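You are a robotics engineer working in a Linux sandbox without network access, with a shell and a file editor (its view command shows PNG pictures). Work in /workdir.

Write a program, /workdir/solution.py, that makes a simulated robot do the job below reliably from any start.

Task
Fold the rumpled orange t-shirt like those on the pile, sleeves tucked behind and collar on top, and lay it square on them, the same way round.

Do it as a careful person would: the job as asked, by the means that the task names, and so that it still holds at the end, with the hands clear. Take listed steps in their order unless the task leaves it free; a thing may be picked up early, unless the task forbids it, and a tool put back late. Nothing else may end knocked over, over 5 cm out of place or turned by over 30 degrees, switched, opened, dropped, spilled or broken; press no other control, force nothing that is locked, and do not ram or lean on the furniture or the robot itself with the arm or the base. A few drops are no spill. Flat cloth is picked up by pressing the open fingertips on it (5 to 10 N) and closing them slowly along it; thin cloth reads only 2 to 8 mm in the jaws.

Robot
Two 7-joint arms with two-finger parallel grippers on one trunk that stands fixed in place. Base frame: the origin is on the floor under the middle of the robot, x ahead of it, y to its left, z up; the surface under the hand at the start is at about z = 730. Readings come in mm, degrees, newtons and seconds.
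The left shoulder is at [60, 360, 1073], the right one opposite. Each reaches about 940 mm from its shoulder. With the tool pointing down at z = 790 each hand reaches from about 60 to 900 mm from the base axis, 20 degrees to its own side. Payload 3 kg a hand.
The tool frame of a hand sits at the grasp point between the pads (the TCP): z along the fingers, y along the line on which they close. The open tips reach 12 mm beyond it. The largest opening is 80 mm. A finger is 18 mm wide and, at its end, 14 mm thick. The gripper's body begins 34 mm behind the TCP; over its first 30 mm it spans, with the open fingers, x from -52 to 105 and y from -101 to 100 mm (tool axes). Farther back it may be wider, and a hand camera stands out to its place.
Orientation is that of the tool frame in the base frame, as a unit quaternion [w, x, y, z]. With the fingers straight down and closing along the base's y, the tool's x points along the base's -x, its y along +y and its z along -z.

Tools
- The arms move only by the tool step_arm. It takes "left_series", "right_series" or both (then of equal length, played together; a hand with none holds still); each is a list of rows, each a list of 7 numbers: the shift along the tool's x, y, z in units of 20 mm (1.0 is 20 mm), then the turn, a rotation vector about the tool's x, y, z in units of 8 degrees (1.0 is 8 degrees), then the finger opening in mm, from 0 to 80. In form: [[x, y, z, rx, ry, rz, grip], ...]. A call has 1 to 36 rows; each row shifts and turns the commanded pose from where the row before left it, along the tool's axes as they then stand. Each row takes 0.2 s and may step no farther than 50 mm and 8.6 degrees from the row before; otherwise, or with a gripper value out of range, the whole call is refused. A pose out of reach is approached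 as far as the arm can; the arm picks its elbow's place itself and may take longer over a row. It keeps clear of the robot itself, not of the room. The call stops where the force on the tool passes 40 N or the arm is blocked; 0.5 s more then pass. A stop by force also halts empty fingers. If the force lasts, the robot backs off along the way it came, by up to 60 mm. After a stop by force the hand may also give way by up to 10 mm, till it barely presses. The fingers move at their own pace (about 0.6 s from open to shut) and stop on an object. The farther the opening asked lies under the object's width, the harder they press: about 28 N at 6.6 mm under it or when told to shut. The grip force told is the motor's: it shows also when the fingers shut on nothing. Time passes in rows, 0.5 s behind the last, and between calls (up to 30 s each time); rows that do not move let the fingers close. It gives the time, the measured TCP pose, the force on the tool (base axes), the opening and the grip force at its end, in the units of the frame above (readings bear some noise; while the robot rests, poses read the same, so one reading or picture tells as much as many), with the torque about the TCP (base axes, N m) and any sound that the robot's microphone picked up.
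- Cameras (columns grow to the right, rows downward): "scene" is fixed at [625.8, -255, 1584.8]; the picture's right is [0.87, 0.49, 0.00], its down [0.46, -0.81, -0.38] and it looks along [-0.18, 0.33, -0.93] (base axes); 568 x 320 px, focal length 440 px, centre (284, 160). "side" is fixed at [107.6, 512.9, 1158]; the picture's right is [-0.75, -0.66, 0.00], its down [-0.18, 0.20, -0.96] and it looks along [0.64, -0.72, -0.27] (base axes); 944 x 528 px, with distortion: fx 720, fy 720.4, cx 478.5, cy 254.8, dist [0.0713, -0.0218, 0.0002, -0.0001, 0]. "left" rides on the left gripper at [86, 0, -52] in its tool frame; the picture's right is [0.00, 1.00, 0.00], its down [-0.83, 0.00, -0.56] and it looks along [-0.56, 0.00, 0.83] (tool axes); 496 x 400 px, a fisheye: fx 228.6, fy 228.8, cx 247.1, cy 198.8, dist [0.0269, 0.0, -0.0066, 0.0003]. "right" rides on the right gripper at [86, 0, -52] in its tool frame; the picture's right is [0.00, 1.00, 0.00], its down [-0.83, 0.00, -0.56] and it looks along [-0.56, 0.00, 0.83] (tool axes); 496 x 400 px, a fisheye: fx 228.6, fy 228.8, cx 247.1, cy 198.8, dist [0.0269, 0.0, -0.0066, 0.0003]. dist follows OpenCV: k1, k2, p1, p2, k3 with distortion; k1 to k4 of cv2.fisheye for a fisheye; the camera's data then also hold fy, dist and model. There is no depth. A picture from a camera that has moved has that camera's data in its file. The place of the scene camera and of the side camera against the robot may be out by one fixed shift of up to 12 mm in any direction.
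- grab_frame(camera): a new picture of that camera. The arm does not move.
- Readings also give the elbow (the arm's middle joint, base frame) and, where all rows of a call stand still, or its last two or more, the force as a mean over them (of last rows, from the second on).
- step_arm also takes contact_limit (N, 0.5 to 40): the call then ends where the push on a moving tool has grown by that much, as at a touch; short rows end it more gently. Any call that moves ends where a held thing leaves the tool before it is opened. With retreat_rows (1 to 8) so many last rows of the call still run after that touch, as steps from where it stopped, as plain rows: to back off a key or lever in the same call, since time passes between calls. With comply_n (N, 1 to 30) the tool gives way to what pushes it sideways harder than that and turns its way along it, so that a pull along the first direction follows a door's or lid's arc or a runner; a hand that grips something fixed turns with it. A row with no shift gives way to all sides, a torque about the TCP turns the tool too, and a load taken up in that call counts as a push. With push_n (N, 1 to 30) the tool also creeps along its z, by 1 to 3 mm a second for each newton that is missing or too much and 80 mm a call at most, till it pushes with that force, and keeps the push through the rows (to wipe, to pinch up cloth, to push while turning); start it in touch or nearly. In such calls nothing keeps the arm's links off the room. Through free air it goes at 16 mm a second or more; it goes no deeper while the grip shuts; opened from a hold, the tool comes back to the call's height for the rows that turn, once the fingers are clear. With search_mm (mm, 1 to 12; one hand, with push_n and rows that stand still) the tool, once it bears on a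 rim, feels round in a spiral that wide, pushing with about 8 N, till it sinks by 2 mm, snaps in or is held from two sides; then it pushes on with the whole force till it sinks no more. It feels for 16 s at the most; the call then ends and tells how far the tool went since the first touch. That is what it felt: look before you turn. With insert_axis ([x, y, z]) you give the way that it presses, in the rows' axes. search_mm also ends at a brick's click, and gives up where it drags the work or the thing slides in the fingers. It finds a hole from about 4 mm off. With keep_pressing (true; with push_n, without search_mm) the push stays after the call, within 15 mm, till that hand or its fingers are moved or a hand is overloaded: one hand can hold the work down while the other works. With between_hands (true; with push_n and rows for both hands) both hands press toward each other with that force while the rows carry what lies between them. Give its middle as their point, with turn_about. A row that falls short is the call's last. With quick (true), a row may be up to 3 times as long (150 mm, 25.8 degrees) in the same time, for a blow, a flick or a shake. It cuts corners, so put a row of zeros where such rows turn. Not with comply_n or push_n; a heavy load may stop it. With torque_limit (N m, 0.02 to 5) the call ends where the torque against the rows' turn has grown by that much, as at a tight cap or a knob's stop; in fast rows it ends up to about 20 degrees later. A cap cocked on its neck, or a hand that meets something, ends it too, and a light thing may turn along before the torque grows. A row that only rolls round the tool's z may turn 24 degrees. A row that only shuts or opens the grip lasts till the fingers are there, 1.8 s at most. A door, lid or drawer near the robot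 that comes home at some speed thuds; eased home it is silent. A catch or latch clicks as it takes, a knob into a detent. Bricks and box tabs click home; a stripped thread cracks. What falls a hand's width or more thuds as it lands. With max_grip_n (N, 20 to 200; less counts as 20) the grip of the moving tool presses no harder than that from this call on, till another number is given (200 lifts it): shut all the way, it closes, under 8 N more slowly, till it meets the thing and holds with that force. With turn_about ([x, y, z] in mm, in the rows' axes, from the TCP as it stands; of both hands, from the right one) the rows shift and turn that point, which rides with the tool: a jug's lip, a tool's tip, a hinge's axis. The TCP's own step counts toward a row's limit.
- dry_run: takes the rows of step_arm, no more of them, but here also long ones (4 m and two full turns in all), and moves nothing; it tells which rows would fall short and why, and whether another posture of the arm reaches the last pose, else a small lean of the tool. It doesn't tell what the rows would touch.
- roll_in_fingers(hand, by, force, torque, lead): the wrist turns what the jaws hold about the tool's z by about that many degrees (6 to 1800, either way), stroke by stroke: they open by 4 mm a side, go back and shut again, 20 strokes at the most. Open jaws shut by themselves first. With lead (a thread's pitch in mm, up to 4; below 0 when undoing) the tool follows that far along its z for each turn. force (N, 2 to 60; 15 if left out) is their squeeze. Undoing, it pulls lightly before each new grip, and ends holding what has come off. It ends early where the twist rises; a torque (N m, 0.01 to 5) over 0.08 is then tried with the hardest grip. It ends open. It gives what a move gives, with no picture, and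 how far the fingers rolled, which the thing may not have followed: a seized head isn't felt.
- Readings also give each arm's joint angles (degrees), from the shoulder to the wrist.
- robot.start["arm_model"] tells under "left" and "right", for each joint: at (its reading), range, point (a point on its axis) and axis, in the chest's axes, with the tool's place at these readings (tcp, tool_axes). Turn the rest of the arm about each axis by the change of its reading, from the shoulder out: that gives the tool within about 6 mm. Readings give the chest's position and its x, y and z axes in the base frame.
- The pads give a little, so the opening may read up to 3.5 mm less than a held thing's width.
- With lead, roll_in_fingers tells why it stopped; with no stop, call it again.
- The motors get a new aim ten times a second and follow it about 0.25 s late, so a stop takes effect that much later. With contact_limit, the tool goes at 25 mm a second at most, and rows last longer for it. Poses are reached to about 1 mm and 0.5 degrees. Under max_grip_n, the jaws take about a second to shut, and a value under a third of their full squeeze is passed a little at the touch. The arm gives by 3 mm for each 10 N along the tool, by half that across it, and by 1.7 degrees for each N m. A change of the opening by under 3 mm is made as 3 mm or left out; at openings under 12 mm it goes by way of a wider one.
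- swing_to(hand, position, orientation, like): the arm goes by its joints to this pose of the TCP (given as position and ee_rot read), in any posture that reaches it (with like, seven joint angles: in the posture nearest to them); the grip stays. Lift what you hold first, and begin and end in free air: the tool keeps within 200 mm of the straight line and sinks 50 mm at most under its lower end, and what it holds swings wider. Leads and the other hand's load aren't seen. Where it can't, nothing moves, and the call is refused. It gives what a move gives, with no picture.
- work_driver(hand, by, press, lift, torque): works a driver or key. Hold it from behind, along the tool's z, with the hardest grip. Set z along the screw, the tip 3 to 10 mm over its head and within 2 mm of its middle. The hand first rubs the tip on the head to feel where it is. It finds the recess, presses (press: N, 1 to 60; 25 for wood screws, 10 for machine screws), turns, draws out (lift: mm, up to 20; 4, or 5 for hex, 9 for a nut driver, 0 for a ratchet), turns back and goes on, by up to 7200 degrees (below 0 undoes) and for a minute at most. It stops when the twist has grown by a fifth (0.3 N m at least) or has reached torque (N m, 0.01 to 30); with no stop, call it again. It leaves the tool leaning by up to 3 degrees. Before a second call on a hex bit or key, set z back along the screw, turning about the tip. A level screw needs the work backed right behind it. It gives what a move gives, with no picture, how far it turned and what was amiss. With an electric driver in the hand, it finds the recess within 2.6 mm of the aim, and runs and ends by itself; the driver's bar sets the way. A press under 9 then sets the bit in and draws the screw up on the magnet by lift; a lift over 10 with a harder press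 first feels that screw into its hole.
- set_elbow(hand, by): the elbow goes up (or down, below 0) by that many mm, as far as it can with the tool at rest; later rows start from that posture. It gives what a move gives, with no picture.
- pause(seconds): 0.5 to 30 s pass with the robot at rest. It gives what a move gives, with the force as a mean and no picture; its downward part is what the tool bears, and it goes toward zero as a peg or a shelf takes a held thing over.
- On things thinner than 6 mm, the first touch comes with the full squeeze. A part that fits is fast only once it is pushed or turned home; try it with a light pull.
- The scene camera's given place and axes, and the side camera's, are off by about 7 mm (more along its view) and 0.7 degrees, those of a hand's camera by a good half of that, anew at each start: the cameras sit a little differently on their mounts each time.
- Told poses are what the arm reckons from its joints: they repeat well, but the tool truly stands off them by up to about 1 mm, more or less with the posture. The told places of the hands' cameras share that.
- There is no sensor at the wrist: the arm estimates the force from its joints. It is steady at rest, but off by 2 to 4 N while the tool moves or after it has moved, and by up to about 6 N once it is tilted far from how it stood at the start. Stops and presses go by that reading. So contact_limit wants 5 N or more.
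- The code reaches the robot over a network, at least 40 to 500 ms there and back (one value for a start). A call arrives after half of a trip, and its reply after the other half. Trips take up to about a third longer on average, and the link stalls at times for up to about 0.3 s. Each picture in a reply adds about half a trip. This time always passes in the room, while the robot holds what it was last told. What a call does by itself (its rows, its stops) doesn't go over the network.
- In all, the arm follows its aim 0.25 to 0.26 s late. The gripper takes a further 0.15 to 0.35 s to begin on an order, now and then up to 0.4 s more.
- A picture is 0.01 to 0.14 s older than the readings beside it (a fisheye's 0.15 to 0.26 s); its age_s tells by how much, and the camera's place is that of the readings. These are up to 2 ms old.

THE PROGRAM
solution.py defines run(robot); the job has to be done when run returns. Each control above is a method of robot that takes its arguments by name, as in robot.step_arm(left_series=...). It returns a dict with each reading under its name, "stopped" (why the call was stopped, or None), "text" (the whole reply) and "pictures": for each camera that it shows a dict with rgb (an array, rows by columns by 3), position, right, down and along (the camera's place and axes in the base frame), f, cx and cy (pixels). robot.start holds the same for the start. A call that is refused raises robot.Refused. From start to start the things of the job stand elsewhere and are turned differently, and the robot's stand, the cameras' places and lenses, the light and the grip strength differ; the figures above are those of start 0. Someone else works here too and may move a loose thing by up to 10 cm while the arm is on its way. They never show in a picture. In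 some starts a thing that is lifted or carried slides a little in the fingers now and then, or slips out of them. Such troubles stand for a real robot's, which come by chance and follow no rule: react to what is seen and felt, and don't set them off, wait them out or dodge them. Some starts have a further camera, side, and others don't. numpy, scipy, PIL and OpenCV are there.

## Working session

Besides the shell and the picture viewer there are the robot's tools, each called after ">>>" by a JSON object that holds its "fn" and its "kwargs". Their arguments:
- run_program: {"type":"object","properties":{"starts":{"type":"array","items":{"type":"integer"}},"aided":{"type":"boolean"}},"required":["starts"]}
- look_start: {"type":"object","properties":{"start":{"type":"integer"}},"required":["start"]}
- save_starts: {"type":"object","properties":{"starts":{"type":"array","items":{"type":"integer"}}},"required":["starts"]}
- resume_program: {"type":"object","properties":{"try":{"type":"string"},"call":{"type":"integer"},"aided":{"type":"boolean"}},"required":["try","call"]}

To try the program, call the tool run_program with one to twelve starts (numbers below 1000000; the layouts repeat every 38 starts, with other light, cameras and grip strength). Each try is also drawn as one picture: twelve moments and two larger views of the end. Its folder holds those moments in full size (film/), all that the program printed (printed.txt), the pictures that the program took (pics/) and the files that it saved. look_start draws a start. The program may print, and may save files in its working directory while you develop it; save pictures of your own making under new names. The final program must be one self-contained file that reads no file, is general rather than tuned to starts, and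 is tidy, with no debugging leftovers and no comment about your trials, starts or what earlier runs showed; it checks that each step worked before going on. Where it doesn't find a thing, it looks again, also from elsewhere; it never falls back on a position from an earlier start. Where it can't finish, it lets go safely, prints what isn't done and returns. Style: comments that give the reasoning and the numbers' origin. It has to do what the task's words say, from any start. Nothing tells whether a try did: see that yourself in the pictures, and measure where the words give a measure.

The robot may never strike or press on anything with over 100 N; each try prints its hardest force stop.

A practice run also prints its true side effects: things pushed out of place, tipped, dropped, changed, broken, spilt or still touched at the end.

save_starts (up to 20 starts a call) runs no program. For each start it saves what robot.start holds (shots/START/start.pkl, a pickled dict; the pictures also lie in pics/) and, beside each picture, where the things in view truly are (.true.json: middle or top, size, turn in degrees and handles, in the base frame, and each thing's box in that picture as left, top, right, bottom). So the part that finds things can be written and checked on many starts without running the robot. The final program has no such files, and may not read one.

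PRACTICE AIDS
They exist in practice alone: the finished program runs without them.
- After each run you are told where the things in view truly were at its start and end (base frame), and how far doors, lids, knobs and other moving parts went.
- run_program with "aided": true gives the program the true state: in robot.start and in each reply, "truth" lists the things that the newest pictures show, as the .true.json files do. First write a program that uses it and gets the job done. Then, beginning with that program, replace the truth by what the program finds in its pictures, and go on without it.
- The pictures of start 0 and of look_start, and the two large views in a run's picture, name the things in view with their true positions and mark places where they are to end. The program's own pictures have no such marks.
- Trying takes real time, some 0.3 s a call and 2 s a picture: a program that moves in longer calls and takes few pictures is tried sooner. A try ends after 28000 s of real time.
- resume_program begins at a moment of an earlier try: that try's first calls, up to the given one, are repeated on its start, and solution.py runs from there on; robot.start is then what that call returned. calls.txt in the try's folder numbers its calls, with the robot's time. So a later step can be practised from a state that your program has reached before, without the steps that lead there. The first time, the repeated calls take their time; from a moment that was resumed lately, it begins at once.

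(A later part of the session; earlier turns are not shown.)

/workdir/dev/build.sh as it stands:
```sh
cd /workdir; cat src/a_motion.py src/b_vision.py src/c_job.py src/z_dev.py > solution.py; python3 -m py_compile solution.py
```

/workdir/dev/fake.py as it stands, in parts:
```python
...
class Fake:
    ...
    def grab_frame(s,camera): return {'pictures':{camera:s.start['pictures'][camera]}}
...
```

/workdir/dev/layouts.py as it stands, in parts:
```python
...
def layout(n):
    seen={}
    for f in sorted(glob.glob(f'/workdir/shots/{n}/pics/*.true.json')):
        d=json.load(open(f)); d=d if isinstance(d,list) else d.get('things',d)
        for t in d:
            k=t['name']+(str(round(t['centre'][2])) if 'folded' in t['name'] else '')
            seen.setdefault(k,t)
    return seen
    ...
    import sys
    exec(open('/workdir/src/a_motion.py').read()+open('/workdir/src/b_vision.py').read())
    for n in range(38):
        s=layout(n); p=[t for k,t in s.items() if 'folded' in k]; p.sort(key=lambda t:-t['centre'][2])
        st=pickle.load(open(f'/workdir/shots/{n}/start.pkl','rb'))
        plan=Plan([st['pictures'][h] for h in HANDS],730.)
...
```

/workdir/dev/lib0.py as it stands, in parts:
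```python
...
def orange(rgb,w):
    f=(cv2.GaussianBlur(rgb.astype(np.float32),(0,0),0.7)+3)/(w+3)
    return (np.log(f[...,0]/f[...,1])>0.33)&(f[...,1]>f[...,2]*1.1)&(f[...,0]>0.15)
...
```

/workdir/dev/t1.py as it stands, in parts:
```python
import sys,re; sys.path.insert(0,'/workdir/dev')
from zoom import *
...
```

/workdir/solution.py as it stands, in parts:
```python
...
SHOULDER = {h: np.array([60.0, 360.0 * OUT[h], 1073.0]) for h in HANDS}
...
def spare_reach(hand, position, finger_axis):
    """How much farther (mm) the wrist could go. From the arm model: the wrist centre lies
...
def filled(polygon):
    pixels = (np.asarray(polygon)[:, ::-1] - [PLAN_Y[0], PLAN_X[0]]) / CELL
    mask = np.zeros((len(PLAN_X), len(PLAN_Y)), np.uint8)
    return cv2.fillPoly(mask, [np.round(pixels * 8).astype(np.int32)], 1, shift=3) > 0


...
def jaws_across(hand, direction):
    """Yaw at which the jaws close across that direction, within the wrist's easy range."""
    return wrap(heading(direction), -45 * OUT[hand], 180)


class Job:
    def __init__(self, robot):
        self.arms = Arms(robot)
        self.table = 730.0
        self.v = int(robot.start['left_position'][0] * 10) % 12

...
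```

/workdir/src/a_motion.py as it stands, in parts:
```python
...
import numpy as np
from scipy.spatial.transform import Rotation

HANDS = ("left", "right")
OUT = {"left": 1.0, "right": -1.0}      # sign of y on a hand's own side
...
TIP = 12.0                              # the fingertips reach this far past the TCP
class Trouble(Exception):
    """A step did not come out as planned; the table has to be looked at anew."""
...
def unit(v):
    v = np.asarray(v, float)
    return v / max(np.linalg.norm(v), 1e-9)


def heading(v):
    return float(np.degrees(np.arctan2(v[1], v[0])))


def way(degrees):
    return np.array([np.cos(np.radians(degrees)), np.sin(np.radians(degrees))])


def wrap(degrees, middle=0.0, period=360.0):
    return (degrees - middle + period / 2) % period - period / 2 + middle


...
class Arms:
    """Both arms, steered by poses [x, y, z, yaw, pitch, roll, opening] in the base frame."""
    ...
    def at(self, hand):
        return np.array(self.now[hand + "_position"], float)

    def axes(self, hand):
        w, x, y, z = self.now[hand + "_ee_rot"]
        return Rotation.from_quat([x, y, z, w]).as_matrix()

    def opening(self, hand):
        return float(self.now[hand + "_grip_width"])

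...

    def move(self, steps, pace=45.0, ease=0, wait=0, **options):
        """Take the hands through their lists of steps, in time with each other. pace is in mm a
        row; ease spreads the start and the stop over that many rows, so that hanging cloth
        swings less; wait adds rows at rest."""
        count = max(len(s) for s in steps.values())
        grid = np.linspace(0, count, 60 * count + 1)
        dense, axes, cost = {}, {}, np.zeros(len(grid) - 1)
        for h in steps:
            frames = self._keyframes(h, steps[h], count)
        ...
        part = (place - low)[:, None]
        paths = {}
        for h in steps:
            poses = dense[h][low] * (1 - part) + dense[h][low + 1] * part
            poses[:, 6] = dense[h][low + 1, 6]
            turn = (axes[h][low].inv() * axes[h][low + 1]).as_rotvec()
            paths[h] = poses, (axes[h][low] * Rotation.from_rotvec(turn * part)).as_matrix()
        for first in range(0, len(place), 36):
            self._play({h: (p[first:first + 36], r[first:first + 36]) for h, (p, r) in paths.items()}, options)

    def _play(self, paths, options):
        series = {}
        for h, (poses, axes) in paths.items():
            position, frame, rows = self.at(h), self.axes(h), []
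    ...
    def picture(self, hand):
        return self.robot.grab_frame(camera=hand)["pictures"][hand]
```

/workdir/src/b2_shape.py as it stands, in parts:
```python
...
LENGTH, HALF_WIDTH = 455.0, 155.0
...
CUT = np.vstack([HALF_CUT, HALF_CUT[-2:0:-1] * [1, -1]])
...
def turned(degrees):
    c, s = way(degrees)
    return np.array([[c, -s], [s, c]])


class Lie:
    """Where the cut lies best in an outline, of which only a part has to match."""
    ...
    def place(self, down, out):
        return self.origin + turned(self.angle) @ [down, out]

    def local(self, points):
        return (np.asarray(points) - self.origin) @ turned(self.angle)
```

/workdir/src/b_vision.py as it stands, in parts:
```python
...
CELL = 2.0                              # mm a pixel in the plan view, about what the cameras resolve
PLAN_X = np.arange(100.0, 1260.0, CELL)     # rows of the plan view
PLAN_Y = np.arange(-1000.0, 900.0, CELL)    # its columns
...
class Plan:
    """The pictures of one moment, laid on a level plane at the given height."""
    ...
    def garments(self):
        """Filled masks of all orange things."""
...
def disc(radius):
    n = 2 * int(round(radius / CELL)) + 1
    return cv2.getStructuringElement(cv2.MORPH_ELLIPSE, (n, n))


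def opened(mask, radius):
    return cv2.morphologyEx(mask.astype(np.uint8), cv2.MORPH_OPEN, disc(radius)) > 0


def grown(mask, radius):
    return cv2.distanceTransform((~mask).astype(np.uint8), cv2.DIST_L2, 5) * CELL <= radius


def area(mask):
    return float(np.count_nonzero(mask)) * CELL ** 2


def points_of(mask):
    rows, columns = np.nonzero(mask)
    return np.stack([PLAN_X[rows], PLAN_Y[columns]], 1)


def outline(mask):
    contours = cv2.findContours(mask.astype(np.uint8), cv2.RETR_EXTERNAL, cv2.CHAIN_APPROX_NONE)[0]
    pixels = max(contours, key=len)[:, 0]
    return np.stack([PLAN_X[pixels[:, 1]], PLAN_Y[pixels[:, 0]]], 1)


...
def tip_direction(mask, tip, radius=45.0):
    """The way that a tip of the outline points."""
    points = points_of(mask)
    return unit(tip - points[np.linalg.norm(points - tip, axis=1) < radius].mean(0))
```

View /workdir/view/a.jpg

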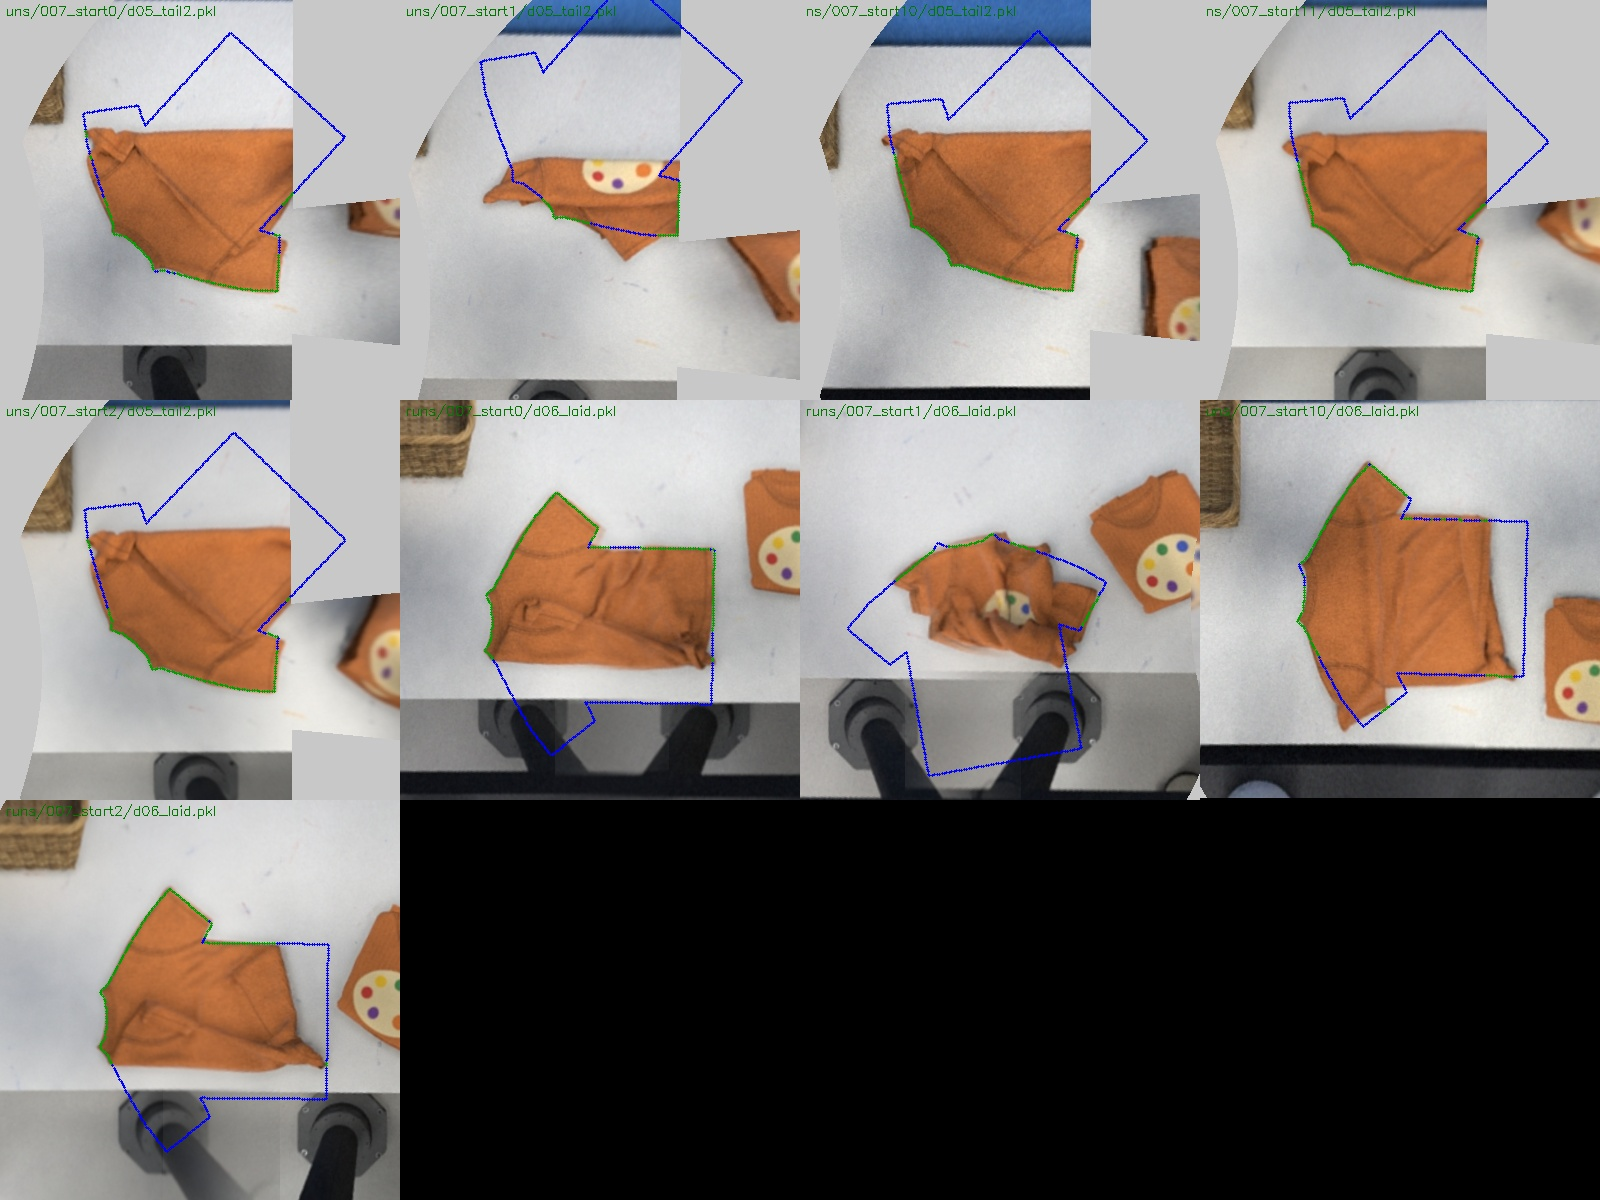

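```bash
cd /workdir && sed -i 's/^from scipy.spatial.transform import Rotation/from scipy.spatial import cKDTree\nfrom scipy.spatial.transform import Rotation/' src/a_motion.py && cat > src/c_job.py <<'E'

def jaws_across(hand, direction):
    """Yaw at which the jaws close across that direction, within the wrist's easy range."""
    return wrap(heading(direction), -45 * OUT[hand], 180)


def jaws_along(hand, direction):
    return wrap(heading(direction) + 90, -45 * OUT[hand], 180)


def edge_point(mask, inside, direction):
    """Where a ray from inside a mask leaves it for good."""
    steps = np.arange(0.0, 400.0)
    points = inside + steps[:, None] * direction
    cells = np.round((points - [PLAN_X[0], PLAN_Y[0]]) / CELL).astype(int)
    cells = np.clip(cells, 0, np.array(mask.shape) - 1)
    hits = np.nonzero(mask[cells[:, 0], cells[:, 1]])[0]
    if not len(hits):
        raise Trouble("no cloth where it should lie")
    return points[hits[-1]]


class Job:
    def __init__(self, robot):
        self.arms = Arms(robot)
        self.table = 730.0

    # ------------------------------------------------------------ looking

    def rise(self, z):
        low = {h: [dict(z=z, grip=max(self.arms.aim[h][6], 30))] for h in HANDS if self.arms.aim[h][2] < z - 1}
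        if low:
            self.arms.move(low)

    def overview(self, x, y, z=400.0):
        arms, T = self.arms, self.table
        arms.move({h: [dict(z=max(arms.aim[h][2], T + 120)), dict(x=x, y=y + 200 * OUT[h], z=T + z, yaw=-90 * OUT[h], pitch=-5, roll=0, grip=80)] for h in HANDS})
        return [arms.picture(h) for h in HANDS]

    def survey(self):
        arms, T = self.arms, self.table
        arms.move({h: [dict(x=480, y=-70 + 260 * OUT[h], z=T + 490, yaw=0, pitch=-5, roll=0, grip=80)] for h in HANDS})
        ahead = [arms.picture(h) for h in HANDS]
        inward = self.overview(500, 0, 470)
        plan = Plan(inward, T)
        band = (PLAN_Y > -250) & (PLAN_Y < 250)
        rises = np.mean((plan.light[6:] > 1.07 * plan.light[:-6])[:, band] & (plan.seen[:-6] & ~plan.orange[:-6] & ~plan.orange[6:])[:, band], 1)
        rows = np.nonzero((rises > 0.55) & (PLAN_X[3:-3] < 600))[0]
        self.near = PLAN_X[3 + rows[-1]] - 5
        plan = Plan(ahead, T + 41)
        things = plan.garments()
        self.pile = max(things, key=lambda m: area(m & plan.cream))
        self.pile_left = points_of(self.pile)[:, 1].max()
        plan = Plan(ahead, T + 65)
        wicker = opened(cv2.morphologyEx(((plan.yellow > 0.18) & (plan.red > 0.08)).astype(np.uint8), cv2.MORPH_CLOSE, disc(8)), 20)
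        wicker &= (PLAN_X[:, None] > self.near + 300) & (PLAN_X[:, None] < self.near + 680) & ~grown(np.any(plan.garments(), 0), 30)
        self.basket = points_of(wicker)[:, 1].min() if wicker.any() else 600.0
        self.yc = max(self.pile_left + 30 + LENGTH / 2, np.clip(self.basket - 260, -70, 0))
        self.xn = max(self.near + 25, 330)
        log('near', self.near, 'pile_left', self.pile_left, 'basket', self.basket, 'yc', self.yc, 'xn', self.xn)
        dbg('survey', plan, masks=[self.pile, wicker])
        plan = Plan(ahead + inward, T + 8)
        return plan

    def shirt_in(self, plan):
        things = [opened(m & ~grown(self.pile, 14), 5) for m in plan.garments()]
        return max(things, key=area)

    def look(self, tag):
        plan = Plan(self.overview(self.xn + 130, self.yc), self.table + 5)
        shirt = self.shirt_in(plan)
        lie = Lie(shirt)
        lie.face_up = area(shirt & plan.cream) > 2500
        log(tag, 'score', round(lie.score), 'angle', round(lie.angle, 1), lie.origin.round(), 'up', lie.face_up)
        dbg(tag, plan, polys=[CUT @ turned(lie.angle).T + lie.origin])
        return lie

    # ------------------------------------------------------------ handling

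    def pinch(self, spots, opening=44.0, thick=3.0, push=7.0):
        arms = self.arms
        z = self.table + TIP + thick
        arms.move({h: [dict(xy=p, z=z + 100, yaw=yaw, pitch=0, roll=0, grip=opening), dict(z=z + 8)] for h, (p, yaw) in spots.items()}, ease=1)
        lift = {h: (opening / 2 + 7) * abs(arms.axes(h)[2, 1]) + 9 * abs(arms.axes(h)[2, 0]) for h in spots}
        arms.move({h: [dict(z=z + lift[h] + 1)] for h in spots}, pace=4)
        arms.move({h: [dict(z=z + lift[h] + 0.99), dict(z=z + lift[h] + 0.98), dict(z=z + lift[h] + 0.97, grip=0)] for h in spots}, pace=0.01, wait=1, push_n=push, pressing=True)
        log('pinched', {h: arms.opening(h) for h in spots})
        if min(arms.opening(h) for h in spots) < 1.2:
            raise Trouble("a pinch caught nothing")

    def release(self, hands, opening=40.0):
        self.arms.move({h: [dict(grip=opening)] for h in hands})

    def open_up(self, plan):
        arms, T = self.arms, self.table
        heap = self.shirt_in(plan)
        rim = outline(heap)
        middle = points_of(heap).mean(0)
        tip = rim[np.argmax((rim - middle)[:, 1] + 0.5 * np.linalg.norm(rim - middle, axis=1))]
        d = tip_direction(heap, tip)
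        dbg('heap', plan, [tip], masks=[heap])
        arms.move({'right': [dict(x=450, y=-450, z=1150, yaw=90)]})
        self.pinch({'left': (tip - 20 * d, jaws_across('left', d))})
        xw, ya = max(self.near + 170, 450), max(self.pile_left + 70, -150)
        arms.move({'left': [dict(xy=(tip + middle) / 2, z=T + 250), dict(x=xw, y=ya, z=T + 600, yaw=-90)]}, ease=2, wait=2)
        for yaw in (-90, 0, -170):
            arms.move({'left': [dict(y=ya + 20, z=T + 560, yaw=yaw), dict(y=ya + 190, z=T + 495), dict(y=ya + 480, z=T + 290)],
                       'right': [dict(), dict(), dict(x=xw, y=ya + 60, z=T + 330, yaw=90, pitch=-15)]}, ease=2)
            plan = Plan([arms.picture('right')], T + 5)
            shirt = self.shirt_in(plan)
            rim = outline(shirt)
            rim = rim[rim[:, 1] < arms.at('left')[1] - 150]
            tip = rim[np.argmax(np.linalg.norm(rim - arms.at('left')[:2], axis=1))]
            d = tip_direction(shirt, tip)
            reach = np.linalg.norm(tip - arms.at('left')[:2])
            log('tail', tip, d.round(2), round(reach))
            dbg('tail', plan, [tip], masks=[shirt])
            if reach > 397:
                break
            arms.move({'right': [dict(x=450, y=-450, z=1150), dict()], 'left': [dict(y=ya + 350, z=T + 450), dict(y=ya, z=T + 600)]}, ease=2, wait=2)
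        else:
            raise Trouble("the lowest corner keeps curling under")
        ear = V(2) == 1
        self.pinch({'right': (tip - 22 * d, wrap(heading(d) + 90, 0, 180)) if ear else (tip - 20 * d, jaws_across('right', d))})
        yc, xn = self.yc, self.xn
        yd = yc + 30
        x0 = xn + 380
        arms.move({'left': [dict(z=T + 400), dict(x=x0, y=yd + 250, yaw=-90)],
                   'right': [dict(z=T + 200), dict(x=x0, y=yd - 250, z=T + 400, yaw=0 if ear else 90)]}, ease=2, wait=2)
        snap('diag')
        arms.move({h: [dict(x=x0 - 110, z=T + 335), dict(x=xn + 10, z=T + 70)] for h in HANDS}, ease=2)
        arms.move({'left': [dict(y=yd + 235, z=T + 35)], 'right': [dict(z=T + 50)]})
        self.release(['left'], 50)
        arms.move({'left': [dict(z=T + 150), dict(x=xn + 170, y=yd + 90, z=T + 400, pitch=-10, grip=80)]})
        plan = Plan([arms.picture('left')], T + 6)
        shirt = self.shirt_in(plan)
        lie = Lie(shirt)
        side = 1 if lie.place(137, 263)[0] > lie.place(137, -263)[0] else -1
        shoulder = lie.place(55, 118 * side)
        log('diagonal', round(lie.score), round(lie.angle), shoulder.round(), 'print', area(shirt & plan.cream))
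        dbg('diag', plan, [shoulder], polys=[CUT @ turned(lie.angle).T + lie.origin])
        if lie.score < 400:
            raise Trouble("the collar does not show")
        self.pinch({'left': (shoulder, wrap(lie.angle, -90, 180))})
        if ear:
            self.hang_and_lay(388, 300, right=dict(yaw=-90 + 0, pitch=0) if False else dict(yaw=45), rise=25)
        else:
            self.hang_and_lay(388, 300, right=dict(pitch=-40), rise=25)

    def hang_and_lay(self, span, body, right={}, rise=0.0, tilt=0.0):
        arms, T, xn = self.arms, self.table, self.xn
        drop = 385.0
        x0 = xn + 450
        y = {'left': self.yc - LENGTH / 2 + 15 + span, 'right': self.yc - LENGTH / 2 + 15}
        dz = {'left': 0.0, 'right': rise}
        more = {'left': {}, 'right': right}
        x_up = {h: arms.aim[h][0] for h in HANDS}
        arms.move({h: [dict(z=T + 130), dict(x=x0 - 130, y=y[h], z=T + drop + 20 + dz[h], **{**dict(yaw=-90 * OUT[h]), **more[h]}), dict(x=x0)] for h in HANDS}, ease=2, wait=3)
        snap('hang')
        arms.move({h: [dict(x=x0 - 110, z=T + drop - 50 + dz[h]), dict(x=xn + 40 - dz[h], z=T + 50 + dz[h] / 2, **({'pitch': more[h]['pitch'] / 2} if 'pitch' in more[h] else {})),
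                       dict(x=xn + 5 - dz[h], z=T + 28, roll=tilt * OUT[h], pitch=0)] for h in HANDS}, ease=2)
        snap('laid')
        self.release(HANDS)

    def turn_over(self, lie, width):
        side = 1 if lie.place(0, 100)[0] > lie.place(0, -100)[0] else -1
        along, out = way(lie.angle), way(lie.angle + 90 * side)
        t = width / 2 + 3 if lie.face_up else 128.0
        top = edge_point(lie.mask, lie.place(150, t * side), -along)
        rim = outline(lie.mask)
        corner = rim[np.argmax(rim @ unit(along + 0.8 * out))]
        t_hem = t - 5 if lie.face_up else 128.0
        hem = edge_point(lie.mask, corner - (HALF_WIDTH - t_hem) * out - 100 * along, along)
        log('turn_over', top.round(), corner.round(), lie.local(corner).round(), hem.round(), lie.local(hem).round())
        top, hem = top + 17 * along, hem - 15 * along
        self.pinch({h: (p, wrap(lie.angle, -90 * OUT[h], 180)) for h, p in zip(HANDS, (top, hem))})
        self.hang_and_lay(LENGTH - 15 - lie.local(top)[0] - 4, 260, tilt=22.0 if lie.face_up else 0.0)

    def far_flap(self, lie, width):
        arms, T = self.arms, self.table
        side = 1 if lie.place(0, 100)[0] > lie.place(0, -100)[0] else -1
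        along, out = way(lie.angle), way(lie.angle + 90 * side)
        rim = outline(lie.mask)
        corner = rim[np.argmax(rim @ unit(along + 0.8 * out))]
        tip = rim[np.argmax(rim @ out)]
        grips = {'left': tip - 24 * out + 3 * along, 'right': corner - 14 * out - 16 * along}
        if V(3) == 2:
            grips['left'] = lie.place(150, 205 * side)
        self.pinch({h: (grips[h], wrap(lie.angle, -90 * OUT[h], 180)) for h in HANDS}, opening=40)
        steps = {}
        for h, line in zip(HANDS, (width / 2 - 2, width / 2 - 8)):
            s, t = lie.local(grips[h])
            r = t * side - line
            log('flap', h, round(s), round(t), round(r))
            steps[h] = [dict(xy=lie.place(s, side * (line + r * np.cos(a) - 4 * a / np.pi)), z=T + 16 + 10 * a / np.pi + (0.7 * r + 5) * np.sin(a)) for a in np.linspace(0, np.pi, 9)[1:]]
        arms.move(steps, pace=30, ease=1)
        snap('flap')
        self.release(HANDS)

    def half_fold(self, lie):
        arms, T = self.arms, self.table
        points = lie.local(points_of(lie.mask))
        mid = lambda a, b: np.mean(np.percentile(points[(points[:, 0] > a) & (points[:, 0] < b), 1], [1, 99]))
        log('widths', [np.percentile(points[abs(points[:, 0] - s) < 10, 1], [0.5, 99.5]).round().tolist() for s in (70, 150, 230, 320, 420) if np.any(abs(points[:, 0] - s) < 10)])
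        along = way(lie.angle)
        hem = edge_point(lie.mask, lie.place(300, mid(350, 420)), along)
        start = hem - 16 * along
        goal = lie.place(18 + 16 + 8, mid(60, 150))
        arms.move({'right': [dict(x=self.xn + 60, y=min(self.yc - 430, -380), z=T + 380)]})
        self.pinch({'left': (start, wrap(lie.angle + 90, 0, 180))})
        r = np.linalg.norm(goal - start) / 2
        high = (0.45, 0.8)[V(2, 2)]
        arms.move({'left': [dict(xy=(start + goal) / 2 + (start - goal) / 2 * np.cos(a), z=T + 16 + 22 * a / np.pi + high * r * np.sin(a)) for a in np.linspace(0, np.pi, 9)[1:]]}, pace=30, ease=1)
        snap('half')
        self.release(['left'])

    def carry(self, lie):
        arms, T = self.arms, self.table
        plan = Plan(self.overview(self.xn + 130, self.yc + 60, 350), T + 12)
        bundle = self.shirt_in(plan)
        along = way(lie.angle)
        points = lie.local(points_of(bundle))
        s1 = np.percentile(points[:, 0], 99.5)
        t = np.mean(np.percentile(points[points[:, 0] > s1 - 70, 1], [1, 99]))
        fold = edge_point(bundle, lie.place(100, t), along)
        log('bundle', np.percentile(points, [0.3, 99.7], axis=0).round().tolist())
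        dbg('bundle', plan, [fold], masks=[bundle])
        c = points_of(self.pile).mean(0)
        arms.move({'left': [dict(x=450, y=470, z=T + 380)], 'right': [dict(xy=c + [0, -30], z=T + 330, yaw=90, pitch=-20)]})
        plan = Plan([arms.picture('right')], T + 38)
        pile = max(plan.garments(), key=lambda m: area(m & self.pile))
        (cx, cy), (a, b), angle = cv2.minAreaRect(points_of(pile).astype(np.float32))
        centre = np.array([cx, cy])
        hint = centre - points_of(pile & plan.cream).mean(0)
        angle = wrap(angle, heading(hint), 90)
        u = way(angle)
        log('pile', centre.round(), round(a), round(b), round(angle, 1))
        dbg('pile', plan, [centre], masks=[pile])
        deep = (22, 12, 30)[V(3, 4)]
        self.pinch({'right': (fold - deep * along, wrap(lie.angle + 90, 0, 180))}, opening=66 if deep < 30 else 76, thick=8)
        Z = T + 41
        yaw = wrap(angle + 90, 90)
        start = arms.aim['right'][:2].copy()
        arms.move({'right': [dict(xy=start - 25 * along, z=T + 90), dict(xy=start - 110 * along, z=T + 200), dict(xy=start - 170 * along, z=T + 260), dict(z=Z + 275),
                             dict(xy=centre + 160 * u, yaw=yaw), dict(z=Z + 245)]}, pace=35, ease=2, wait=3)
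        snap('carry')
        arms.move({'right': [dict(xy=centre + 85 * u, z=Z + 210, roll=-12), dict(xy=centre - 25 * u, z=Z + 125, roll=-25), dict(xy=centre - 108 * u, z=Z + 28, roll=-35)]}, pace=25, ease=1)
        snap('placed')
        self.release(['right'], 50)
        arms.move({'right': [dict(xy=centre - 140 * u, z=Z + 75), dict(xy=centre + [0, -30], z=T + 330, yaw=90, pitch=-20, roll=0, grip=80)]})
        dbg('end', Plan([arms.picture('right')], T + 55))
        snap('end')


def run(robot):
    job = Job(robot)
    width = 212.0
    job.open_up(job.survey())
    lie = job.look('laid')
    for _ in range(3):
        if lie.score < 400:
            raise Trouble("not open")
        was_up = lie.face_up
        job.turn_over(lie, width)
        lie = job.look('turned')
        if was_up:
            break
    job.far_flap(lie, width)
    strip = job.look('strip')
    strip.angle, strip.origin = lie.angle, lie.origin
    job.half_fold(strip)
    job.carry(strip)
E
python3 - <<'E'
import re
p='/workdir/src/a_motion.py'; s=open(p).read()
s=s.replace("def move(self, steps, pace=45.0, ease=0, wait=0, **options):","def move(self, steps, pace=45.0, ease=0, wait=0, pressing=False, **options):")
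s=s.replace("""            self._play({h: (p[first:first + 36], r[first:first + 36]) for h, (p, r) in paths.items()}, options)
""","""            self._play({h: (p[first:first + 36], r[first:first + 36]) for h, (p, r) in paths.items()}, options)
        if pressing:
            for h in steps:
                self.aim[h][2] = self.at(h)[2]
""")
open(p,'w').write(s)
import pickle
m={}
for n in range(38):
    st=pickle.load(open(f'/workdir/shots/{n}/start.pkl','rb')); m[str(st['left_position'])]=n
print(len(m))
open('/workdir/src/z_dev.py','w').write('''
# DEV
import time as _time, pickle as _pickle, os as _os, traceback as _tb
_STARTS=%r
_S={'n':0,'shots':0,'robot':None}
_ORDER=[0,1,2,3,6,7,10,11,13,16,26,28]
def V(n,every=1):
    k=_ORDER.index(_S['n']) if _S['n'] in _ORDER else _S['n']
    return k//every%%n
def log(*a):
    with open('log.txt','a') as f: print(*a,file=f)
def _r(v): return np.round(np.array(v,float)).astype(int).tolist()
class _Log:
    def __init__(s,robot):
        s.r=robot; s.start=robot.start; s.Refused=robot.Refused; s.t0=_time.time(); s.n=0; s.last=None
    def __getattr__(s,name):
        def call(**k):
            rep=getattr(s.r,name)(**k); s.n+=1
            if name=='dry_run':
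                log(f'#{s.n} dry',rep['text'][:300]); return rep
            if name=='grab_frame':
                tr=[t for t in rep.get('truth') or [] if t['name']=='orange t-shirt']
                txt=' '.join(f"{a}={np.array(t[a]).tolist()}".replace('.0','').replace(' ','') for t in tr for a in t if a not in('name','box','centre','corners'))
                if txt!=s.last: log(f"#{s.n} pic {k['camera']}",txt)
                s.last=txt
                return rep
            n=len(k.get('left_series') or k.get('right_series') or [])
            extra=[l for l in rep['text'].split('\\n') if 'reach' in l or 'left the' in l or 'sound' in l or 'heard' in l]
            log(f"#{s.n} [{_time.time()-s.t0:.0f}s t={rep['t']}] {name[:4]} {n}",{a:b for a,b in k.items() if 'series' not in a} or '',
              *[f"| {h[0]} {_r(rep[h+'_position'])} F{_r(rep[h+'_wrist_force'])} w{rep[h+'_grip_width']}".replace(', ',',') for h in HANDS if h+'_series' in k or name!='step_arm'],rep['stopped'] or '',*extra)
            return rep
        return call
def dbg(tag,plan,points=(),polys=(),masks=()):
    _S['shots']+=1
    im=np.clip(plan.colour*200,0,255).astype(np.uint8)[:,:,::-1].copy()
    px=lambda p:np.round((np.asarray(p,float)[...,:2][...,::-1]-[PLAN_Y[0],PLAN_X[0]])/CELL).astype(np.int32)
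    for m in masks: cv2.drawContours(im,cv2.findContours(m.astype(np.uint8),cv2.RETR_LIST,cv2.CHAIN_APPROX_NONE)[0],-1,(255,0,255),1)
    for p in polys: cv2.polylines(im,[px(p)],True,(0,160,0),1)
    for p in points: cv2.circle(im,tuple(px(p).tolist()),3,(255,0,0),-1)
    cv2.imwrite(f"d{_S['shots']:02d}_{tag}.png",im[::-1,::-1])
    _pickle.dump(plan.cameras,open(f"d{_S['shots']:02d}_{tag}.pkl",'wb'))
def snap(tag):
    _S['shots']+=1; r=_S['robot']
    for cam in ('side','scene'):
        if cam in _S['cams']:
            cv2.imwrite(f"s{_S['shots']:02d}_{tag}_{cam}.jpg",r.grab_frame(camera=cam)['pictures'][cam]['rgb'][:,:,::-1])
_run=run
def run(robot):
    _S['n']=_STARTS.get(str(robot.start['left_position']),0); _S['robot']=_Log(robot); _S['cams']=list(robot.start['pictures']) or ['side','scene']
    log('start',_S['n'],_os.getcwd())
    try: _run(_S['robot'])
    except Exception as e:
        log(_tb.format_exc()); print('EXC',repr(e)[:100])
''' % m)
E
echo 'cd /workdir; cat src/a_motion.py src/b_vision.py src/b2_shape.py src/c_job.py src/z_dev.py > solution.py; python3 -m py_compile solution.py' > dev/build.sh; sh dev/build.sh
```

```text
38
```

```bash
cd /workdir && cat > dev/fake.py <<'E'
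"kinematic stand-in with scripted masks, for checking code paths and clearances offline"
import sys,pickle,numpy as np,os,cv2,inspect
from scipy.spatial.transform import Rotation
sys.path.insert(0,'/workdir/dev')
from layouts import layout
G={}
exec(compile(open('/workdir/solution.py').read(),'/workdir/solution.py','exec'),G)
globals().update({k:v for k,v in G.items() if k[0]!='_' and k!='run'})
BODY=np.array([[x,y,z] for x in(-32,32) for y in(-100,100) for z in(-37,-100)]+[[105,y,z] for y in(-25,25) for z in(-36,-80)],float)
class Fake:
    class Refused(Exception): pass
    def __init__(s,n):
        s.start=pickle.load(open(f'/workdir/shots/{n}/start.pkl','rb')); s.s=dict(s.start); s.s['text']=''; s.n=n
    def step_arm(s,**k):
        s.s=dict(s.s); P={}
        n=len(k.get('left_series') or k.get('right_series'))
        who=[f.function for f in inspect.stack()[3:7] if f.function not in('move','_play','call','run')]
        for h in HANDS:
            rows=k.get(h+'_series') or [[0]*6+[s.s[h+'_grip_width']]]*n
            assert len(rows)<=36
            p=np.array(s.s[h+'_position']); w,x,y,z=s.s[h+'_ee_rot']; R=Rotation.from_quat([x,y,z,w]); P[h]=[]
            for r in rows:
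                assert np.linalg.norm(r[:3])*20<=50 and np.linalg.norm(r[3:6])*8<=8.6 and 0<=r[6]<=80.5
                p=p+R.apply(np.array(r[:3])*20); R=R*Rotation.from_rotvec(np.array(r[3:6])*8,degrees=True); P[h].append((p,R))
            sp=min(spare_reach(h,p,R.apply([0,0,1])) for p,R in P[h]); low=min((p+R.apply(BODY))[:,2].min() for p,R in P[h])
            if sp<2: print(s.n,who,h,'REACH',round(sp))
            if low<736: print(s.n,who,h,'BODY LOW',round(low))
            if r[6]==0 and s.s[h+'_grip_width']>10 and abs(R.apply([0,0,1])[2])<0.99: print(s.n,who,h,'pinch lean',round(np.degrees(np.arccos(abs(R.apply([0,0,1])[2])))),'uneven',round(np.degrees(np.arcsin(abs(R.apply([0,1,0])[2])))))
            x,y,z,w=R.as_quat(); s.s[h+'_position']=p.round(1).tolist(); s.s[h+'_ee_rot']=[w,x,y,z]; s.s[h+'_grip_width']=max(r[6],3)
        def arm(h,p,R):
            w=p-207*R.apply([0,0,1]); d=unit(SHOULDER[h]+[0,0,300]-w)
            return np.array([p+(w-p)*a for a in(0.3,0.65,1,1.3)]+[w+d*a for a in(80,160,240)])
        gap=min(np.linalg.norm(arm('left',*a)[:,None]-arm('right',*b)[None],axis=2).min() for a,b in zip(P['left'],P['right']))
        if gap<215: print(s.n,who,'ARMS',round(gap))
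        s.s['t']=round(s.s['t']+n*.2+.7,1); return s.s
    def grab_frame(s,camera): return {'pictures':{camera:s.start['pictures'][camera]}}
def main(n):
    os.makedirs('/tmp/fk',exist_ok=True); os.chdir('/tmp/fk')
    if os.path.exists('log.txt'): os.remove('log.txt')
    L=layout(n); t=max((t for k,t in L.items() if 'folded' in k),key=lambda t:t['centre'][2])
    c=np.array(t['centre'][:2]); a=way(t['yaw']+90); b=way(t['yaw']+180)
    pile=filled([c+i*122*a+j*107*b for i,j in((1,1),(1,-1),(-1,-1),(-1,1))]); cream=filled([c-50*a+i*50*a+j*70*b for i,j in((1,1),(1,-1),(-1,-1),(-1,1))])
    near=NEAR[n]; hc=np.array(L['orange t-shirt']['centre'][:2])
    exec(open('/workdir/dev/fake_script.py').read(),{**G,**locals(),'G':G})
    f=Fake(n); G['run'](f); txt=open('log.txt').read()
    if 'Traceback' in txt: print(txt[txt.index('Traceback'):])
    print(n,'sim time',f.s['t'])
NEAR=dict(zip([0,1,2,3,4,5,6,7,8,9,10,11,13,14,15,16,17,18,19,20,21,22,23,24,25,26,27,28,29,30,31,32,33,34,35,36,37],[340,432,456,280,324,380,186,386,296,342,190,488,360,240,336,384,190,240,404,386,450,390,284,290,246,240,294,190,238,388,342,390,406,400,336,382,346]))
for n in sys.argv[1:]: main(int(n))
E
cat > dev/fake_script.py <<'E'
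import inspect
class P:
    def __init__(s,cams,z):
        s.cream=cream.copy(); s.cameras=[]; s.colour=np.ones(pile.shape+(3,))
    def garments(s): return [pile]
G['Plan']=P; G['dbg']=lambda *a,**k:None; G['snap']=lambda *a:None
def survey(self):
    self.near=near; self.pile=pile; self.pile_left=points_of(pile)[:,1].max(); self.basket=max(self.pile_left+450,100)
    self.yc=max(self.pile_left+30+LENGTH/2,np.clip(self.basket-260,-70,0)); self.xn=max(self.near+25,330); self.k=0
    self.overview(500,0,470)
    return P(0,0)
def shirt_in(self,plan):
    self.k+=1; k=self.k; T=lambda ang,o:CUT@turned(ang).T+o
    X=PLAN_X[:,None]; Y=PLAN_Y[None]
    if k==1: return filled([hc+110*way(a) for a in range(0,360,20)]+[hc+[0,150]][:0])
    if k==2: l=self.arms.at('left')[:2]; return filled([l,l+[100,-300],l+[0,-420],l+[-100,-300]])
    if k==3: return filled(T(-135,[self.xn+240,self.yc+180]))&(X>self.xn)
    m=filled(T(-90,[self.xn+(130 if k<6 else 106),self.yc+227]))&(X>self.xn)
    if k==5: plan.cream|=m
    if k>=7: m&=X<self.xn+212
    if k>=8: m&=Y>self.yc-5
    return m
Job.survey=survey; Job.shirt_in=shirt_in
E
python3 dev/fake.py 0 2 6 11 13 28
```

```text
0 sim time 142.5
2 ['hang_and_lay', 'open_up'] right REACH -27
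2 ['hang_and_lay', 'open_up'] right REACH -22
2 ['carry'] ARMS 176
2 sim time 150.4
6 sim time 141.7
11 ['hang_and_lay', 'open_up'] right REACH 2
11 sim time 152.4
13 sim time 144.2
28 ['carry'] ARMS 118
28 sim time 143.9
```

```bash
cd /workdir && python3 - <<'E'
p='src/c_job.py'; s=open(p).read()
s=s.replace("x0 = xn + 450","x0 = min(xn + 450, 900)")
s=s.replace("dict(x=450, y=470, z=T + 380)","dict(x=450, y=560, z=T + 380)")
s=s.replace("dict(xy=start - 25 * along, z=T + 90), dict(xy=start - 110 * along, z=T + 200), dict(xy=start - 170 * along, z=T + 260)","dict(xy=start - 10 * along, z=T + 90), dict(xy=start - 50 * along, z=T + 200), dict(xy=start - 70 * along, z=T + 260)")
s=s.replace("right=dict(yaw=-90 + 0, pitch=0) if False else dict(yaw=45)","right=dict(yaw=-60)")
open(p,'w').write(s)
E
sh dev/build.sh; python3 dev/fake.py 0 1 2 3 6 7 10 11 13 16 26 28
```

```text
0 sim time 141.7
1 sim time 146.7
2 ['hang_and_lay', 'open_up'] right REACH 1
2 sim time 145.7
3 sim time 144.9
6 sim time 140.9
7 sim time 145.9
10 sim time 140.3
11 sim time 148.3
13 sim time 142.7
16 sim time 145.7
26 sim time 141.7
28 sim time 145.5
```

```bash
cd /workdir && sed -i 's/right=dict(yaw=-60)/right=dict(pitch=30)/' src/c_job.py && sh dev/build.sh && python3 dev/fake.py 1 2 11
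```

```text
1 sim time 145.1
2 ['hang_and_lay', 'open_up'] right REACH 1
2 sim time 145.7
11 sim time 146.9
```

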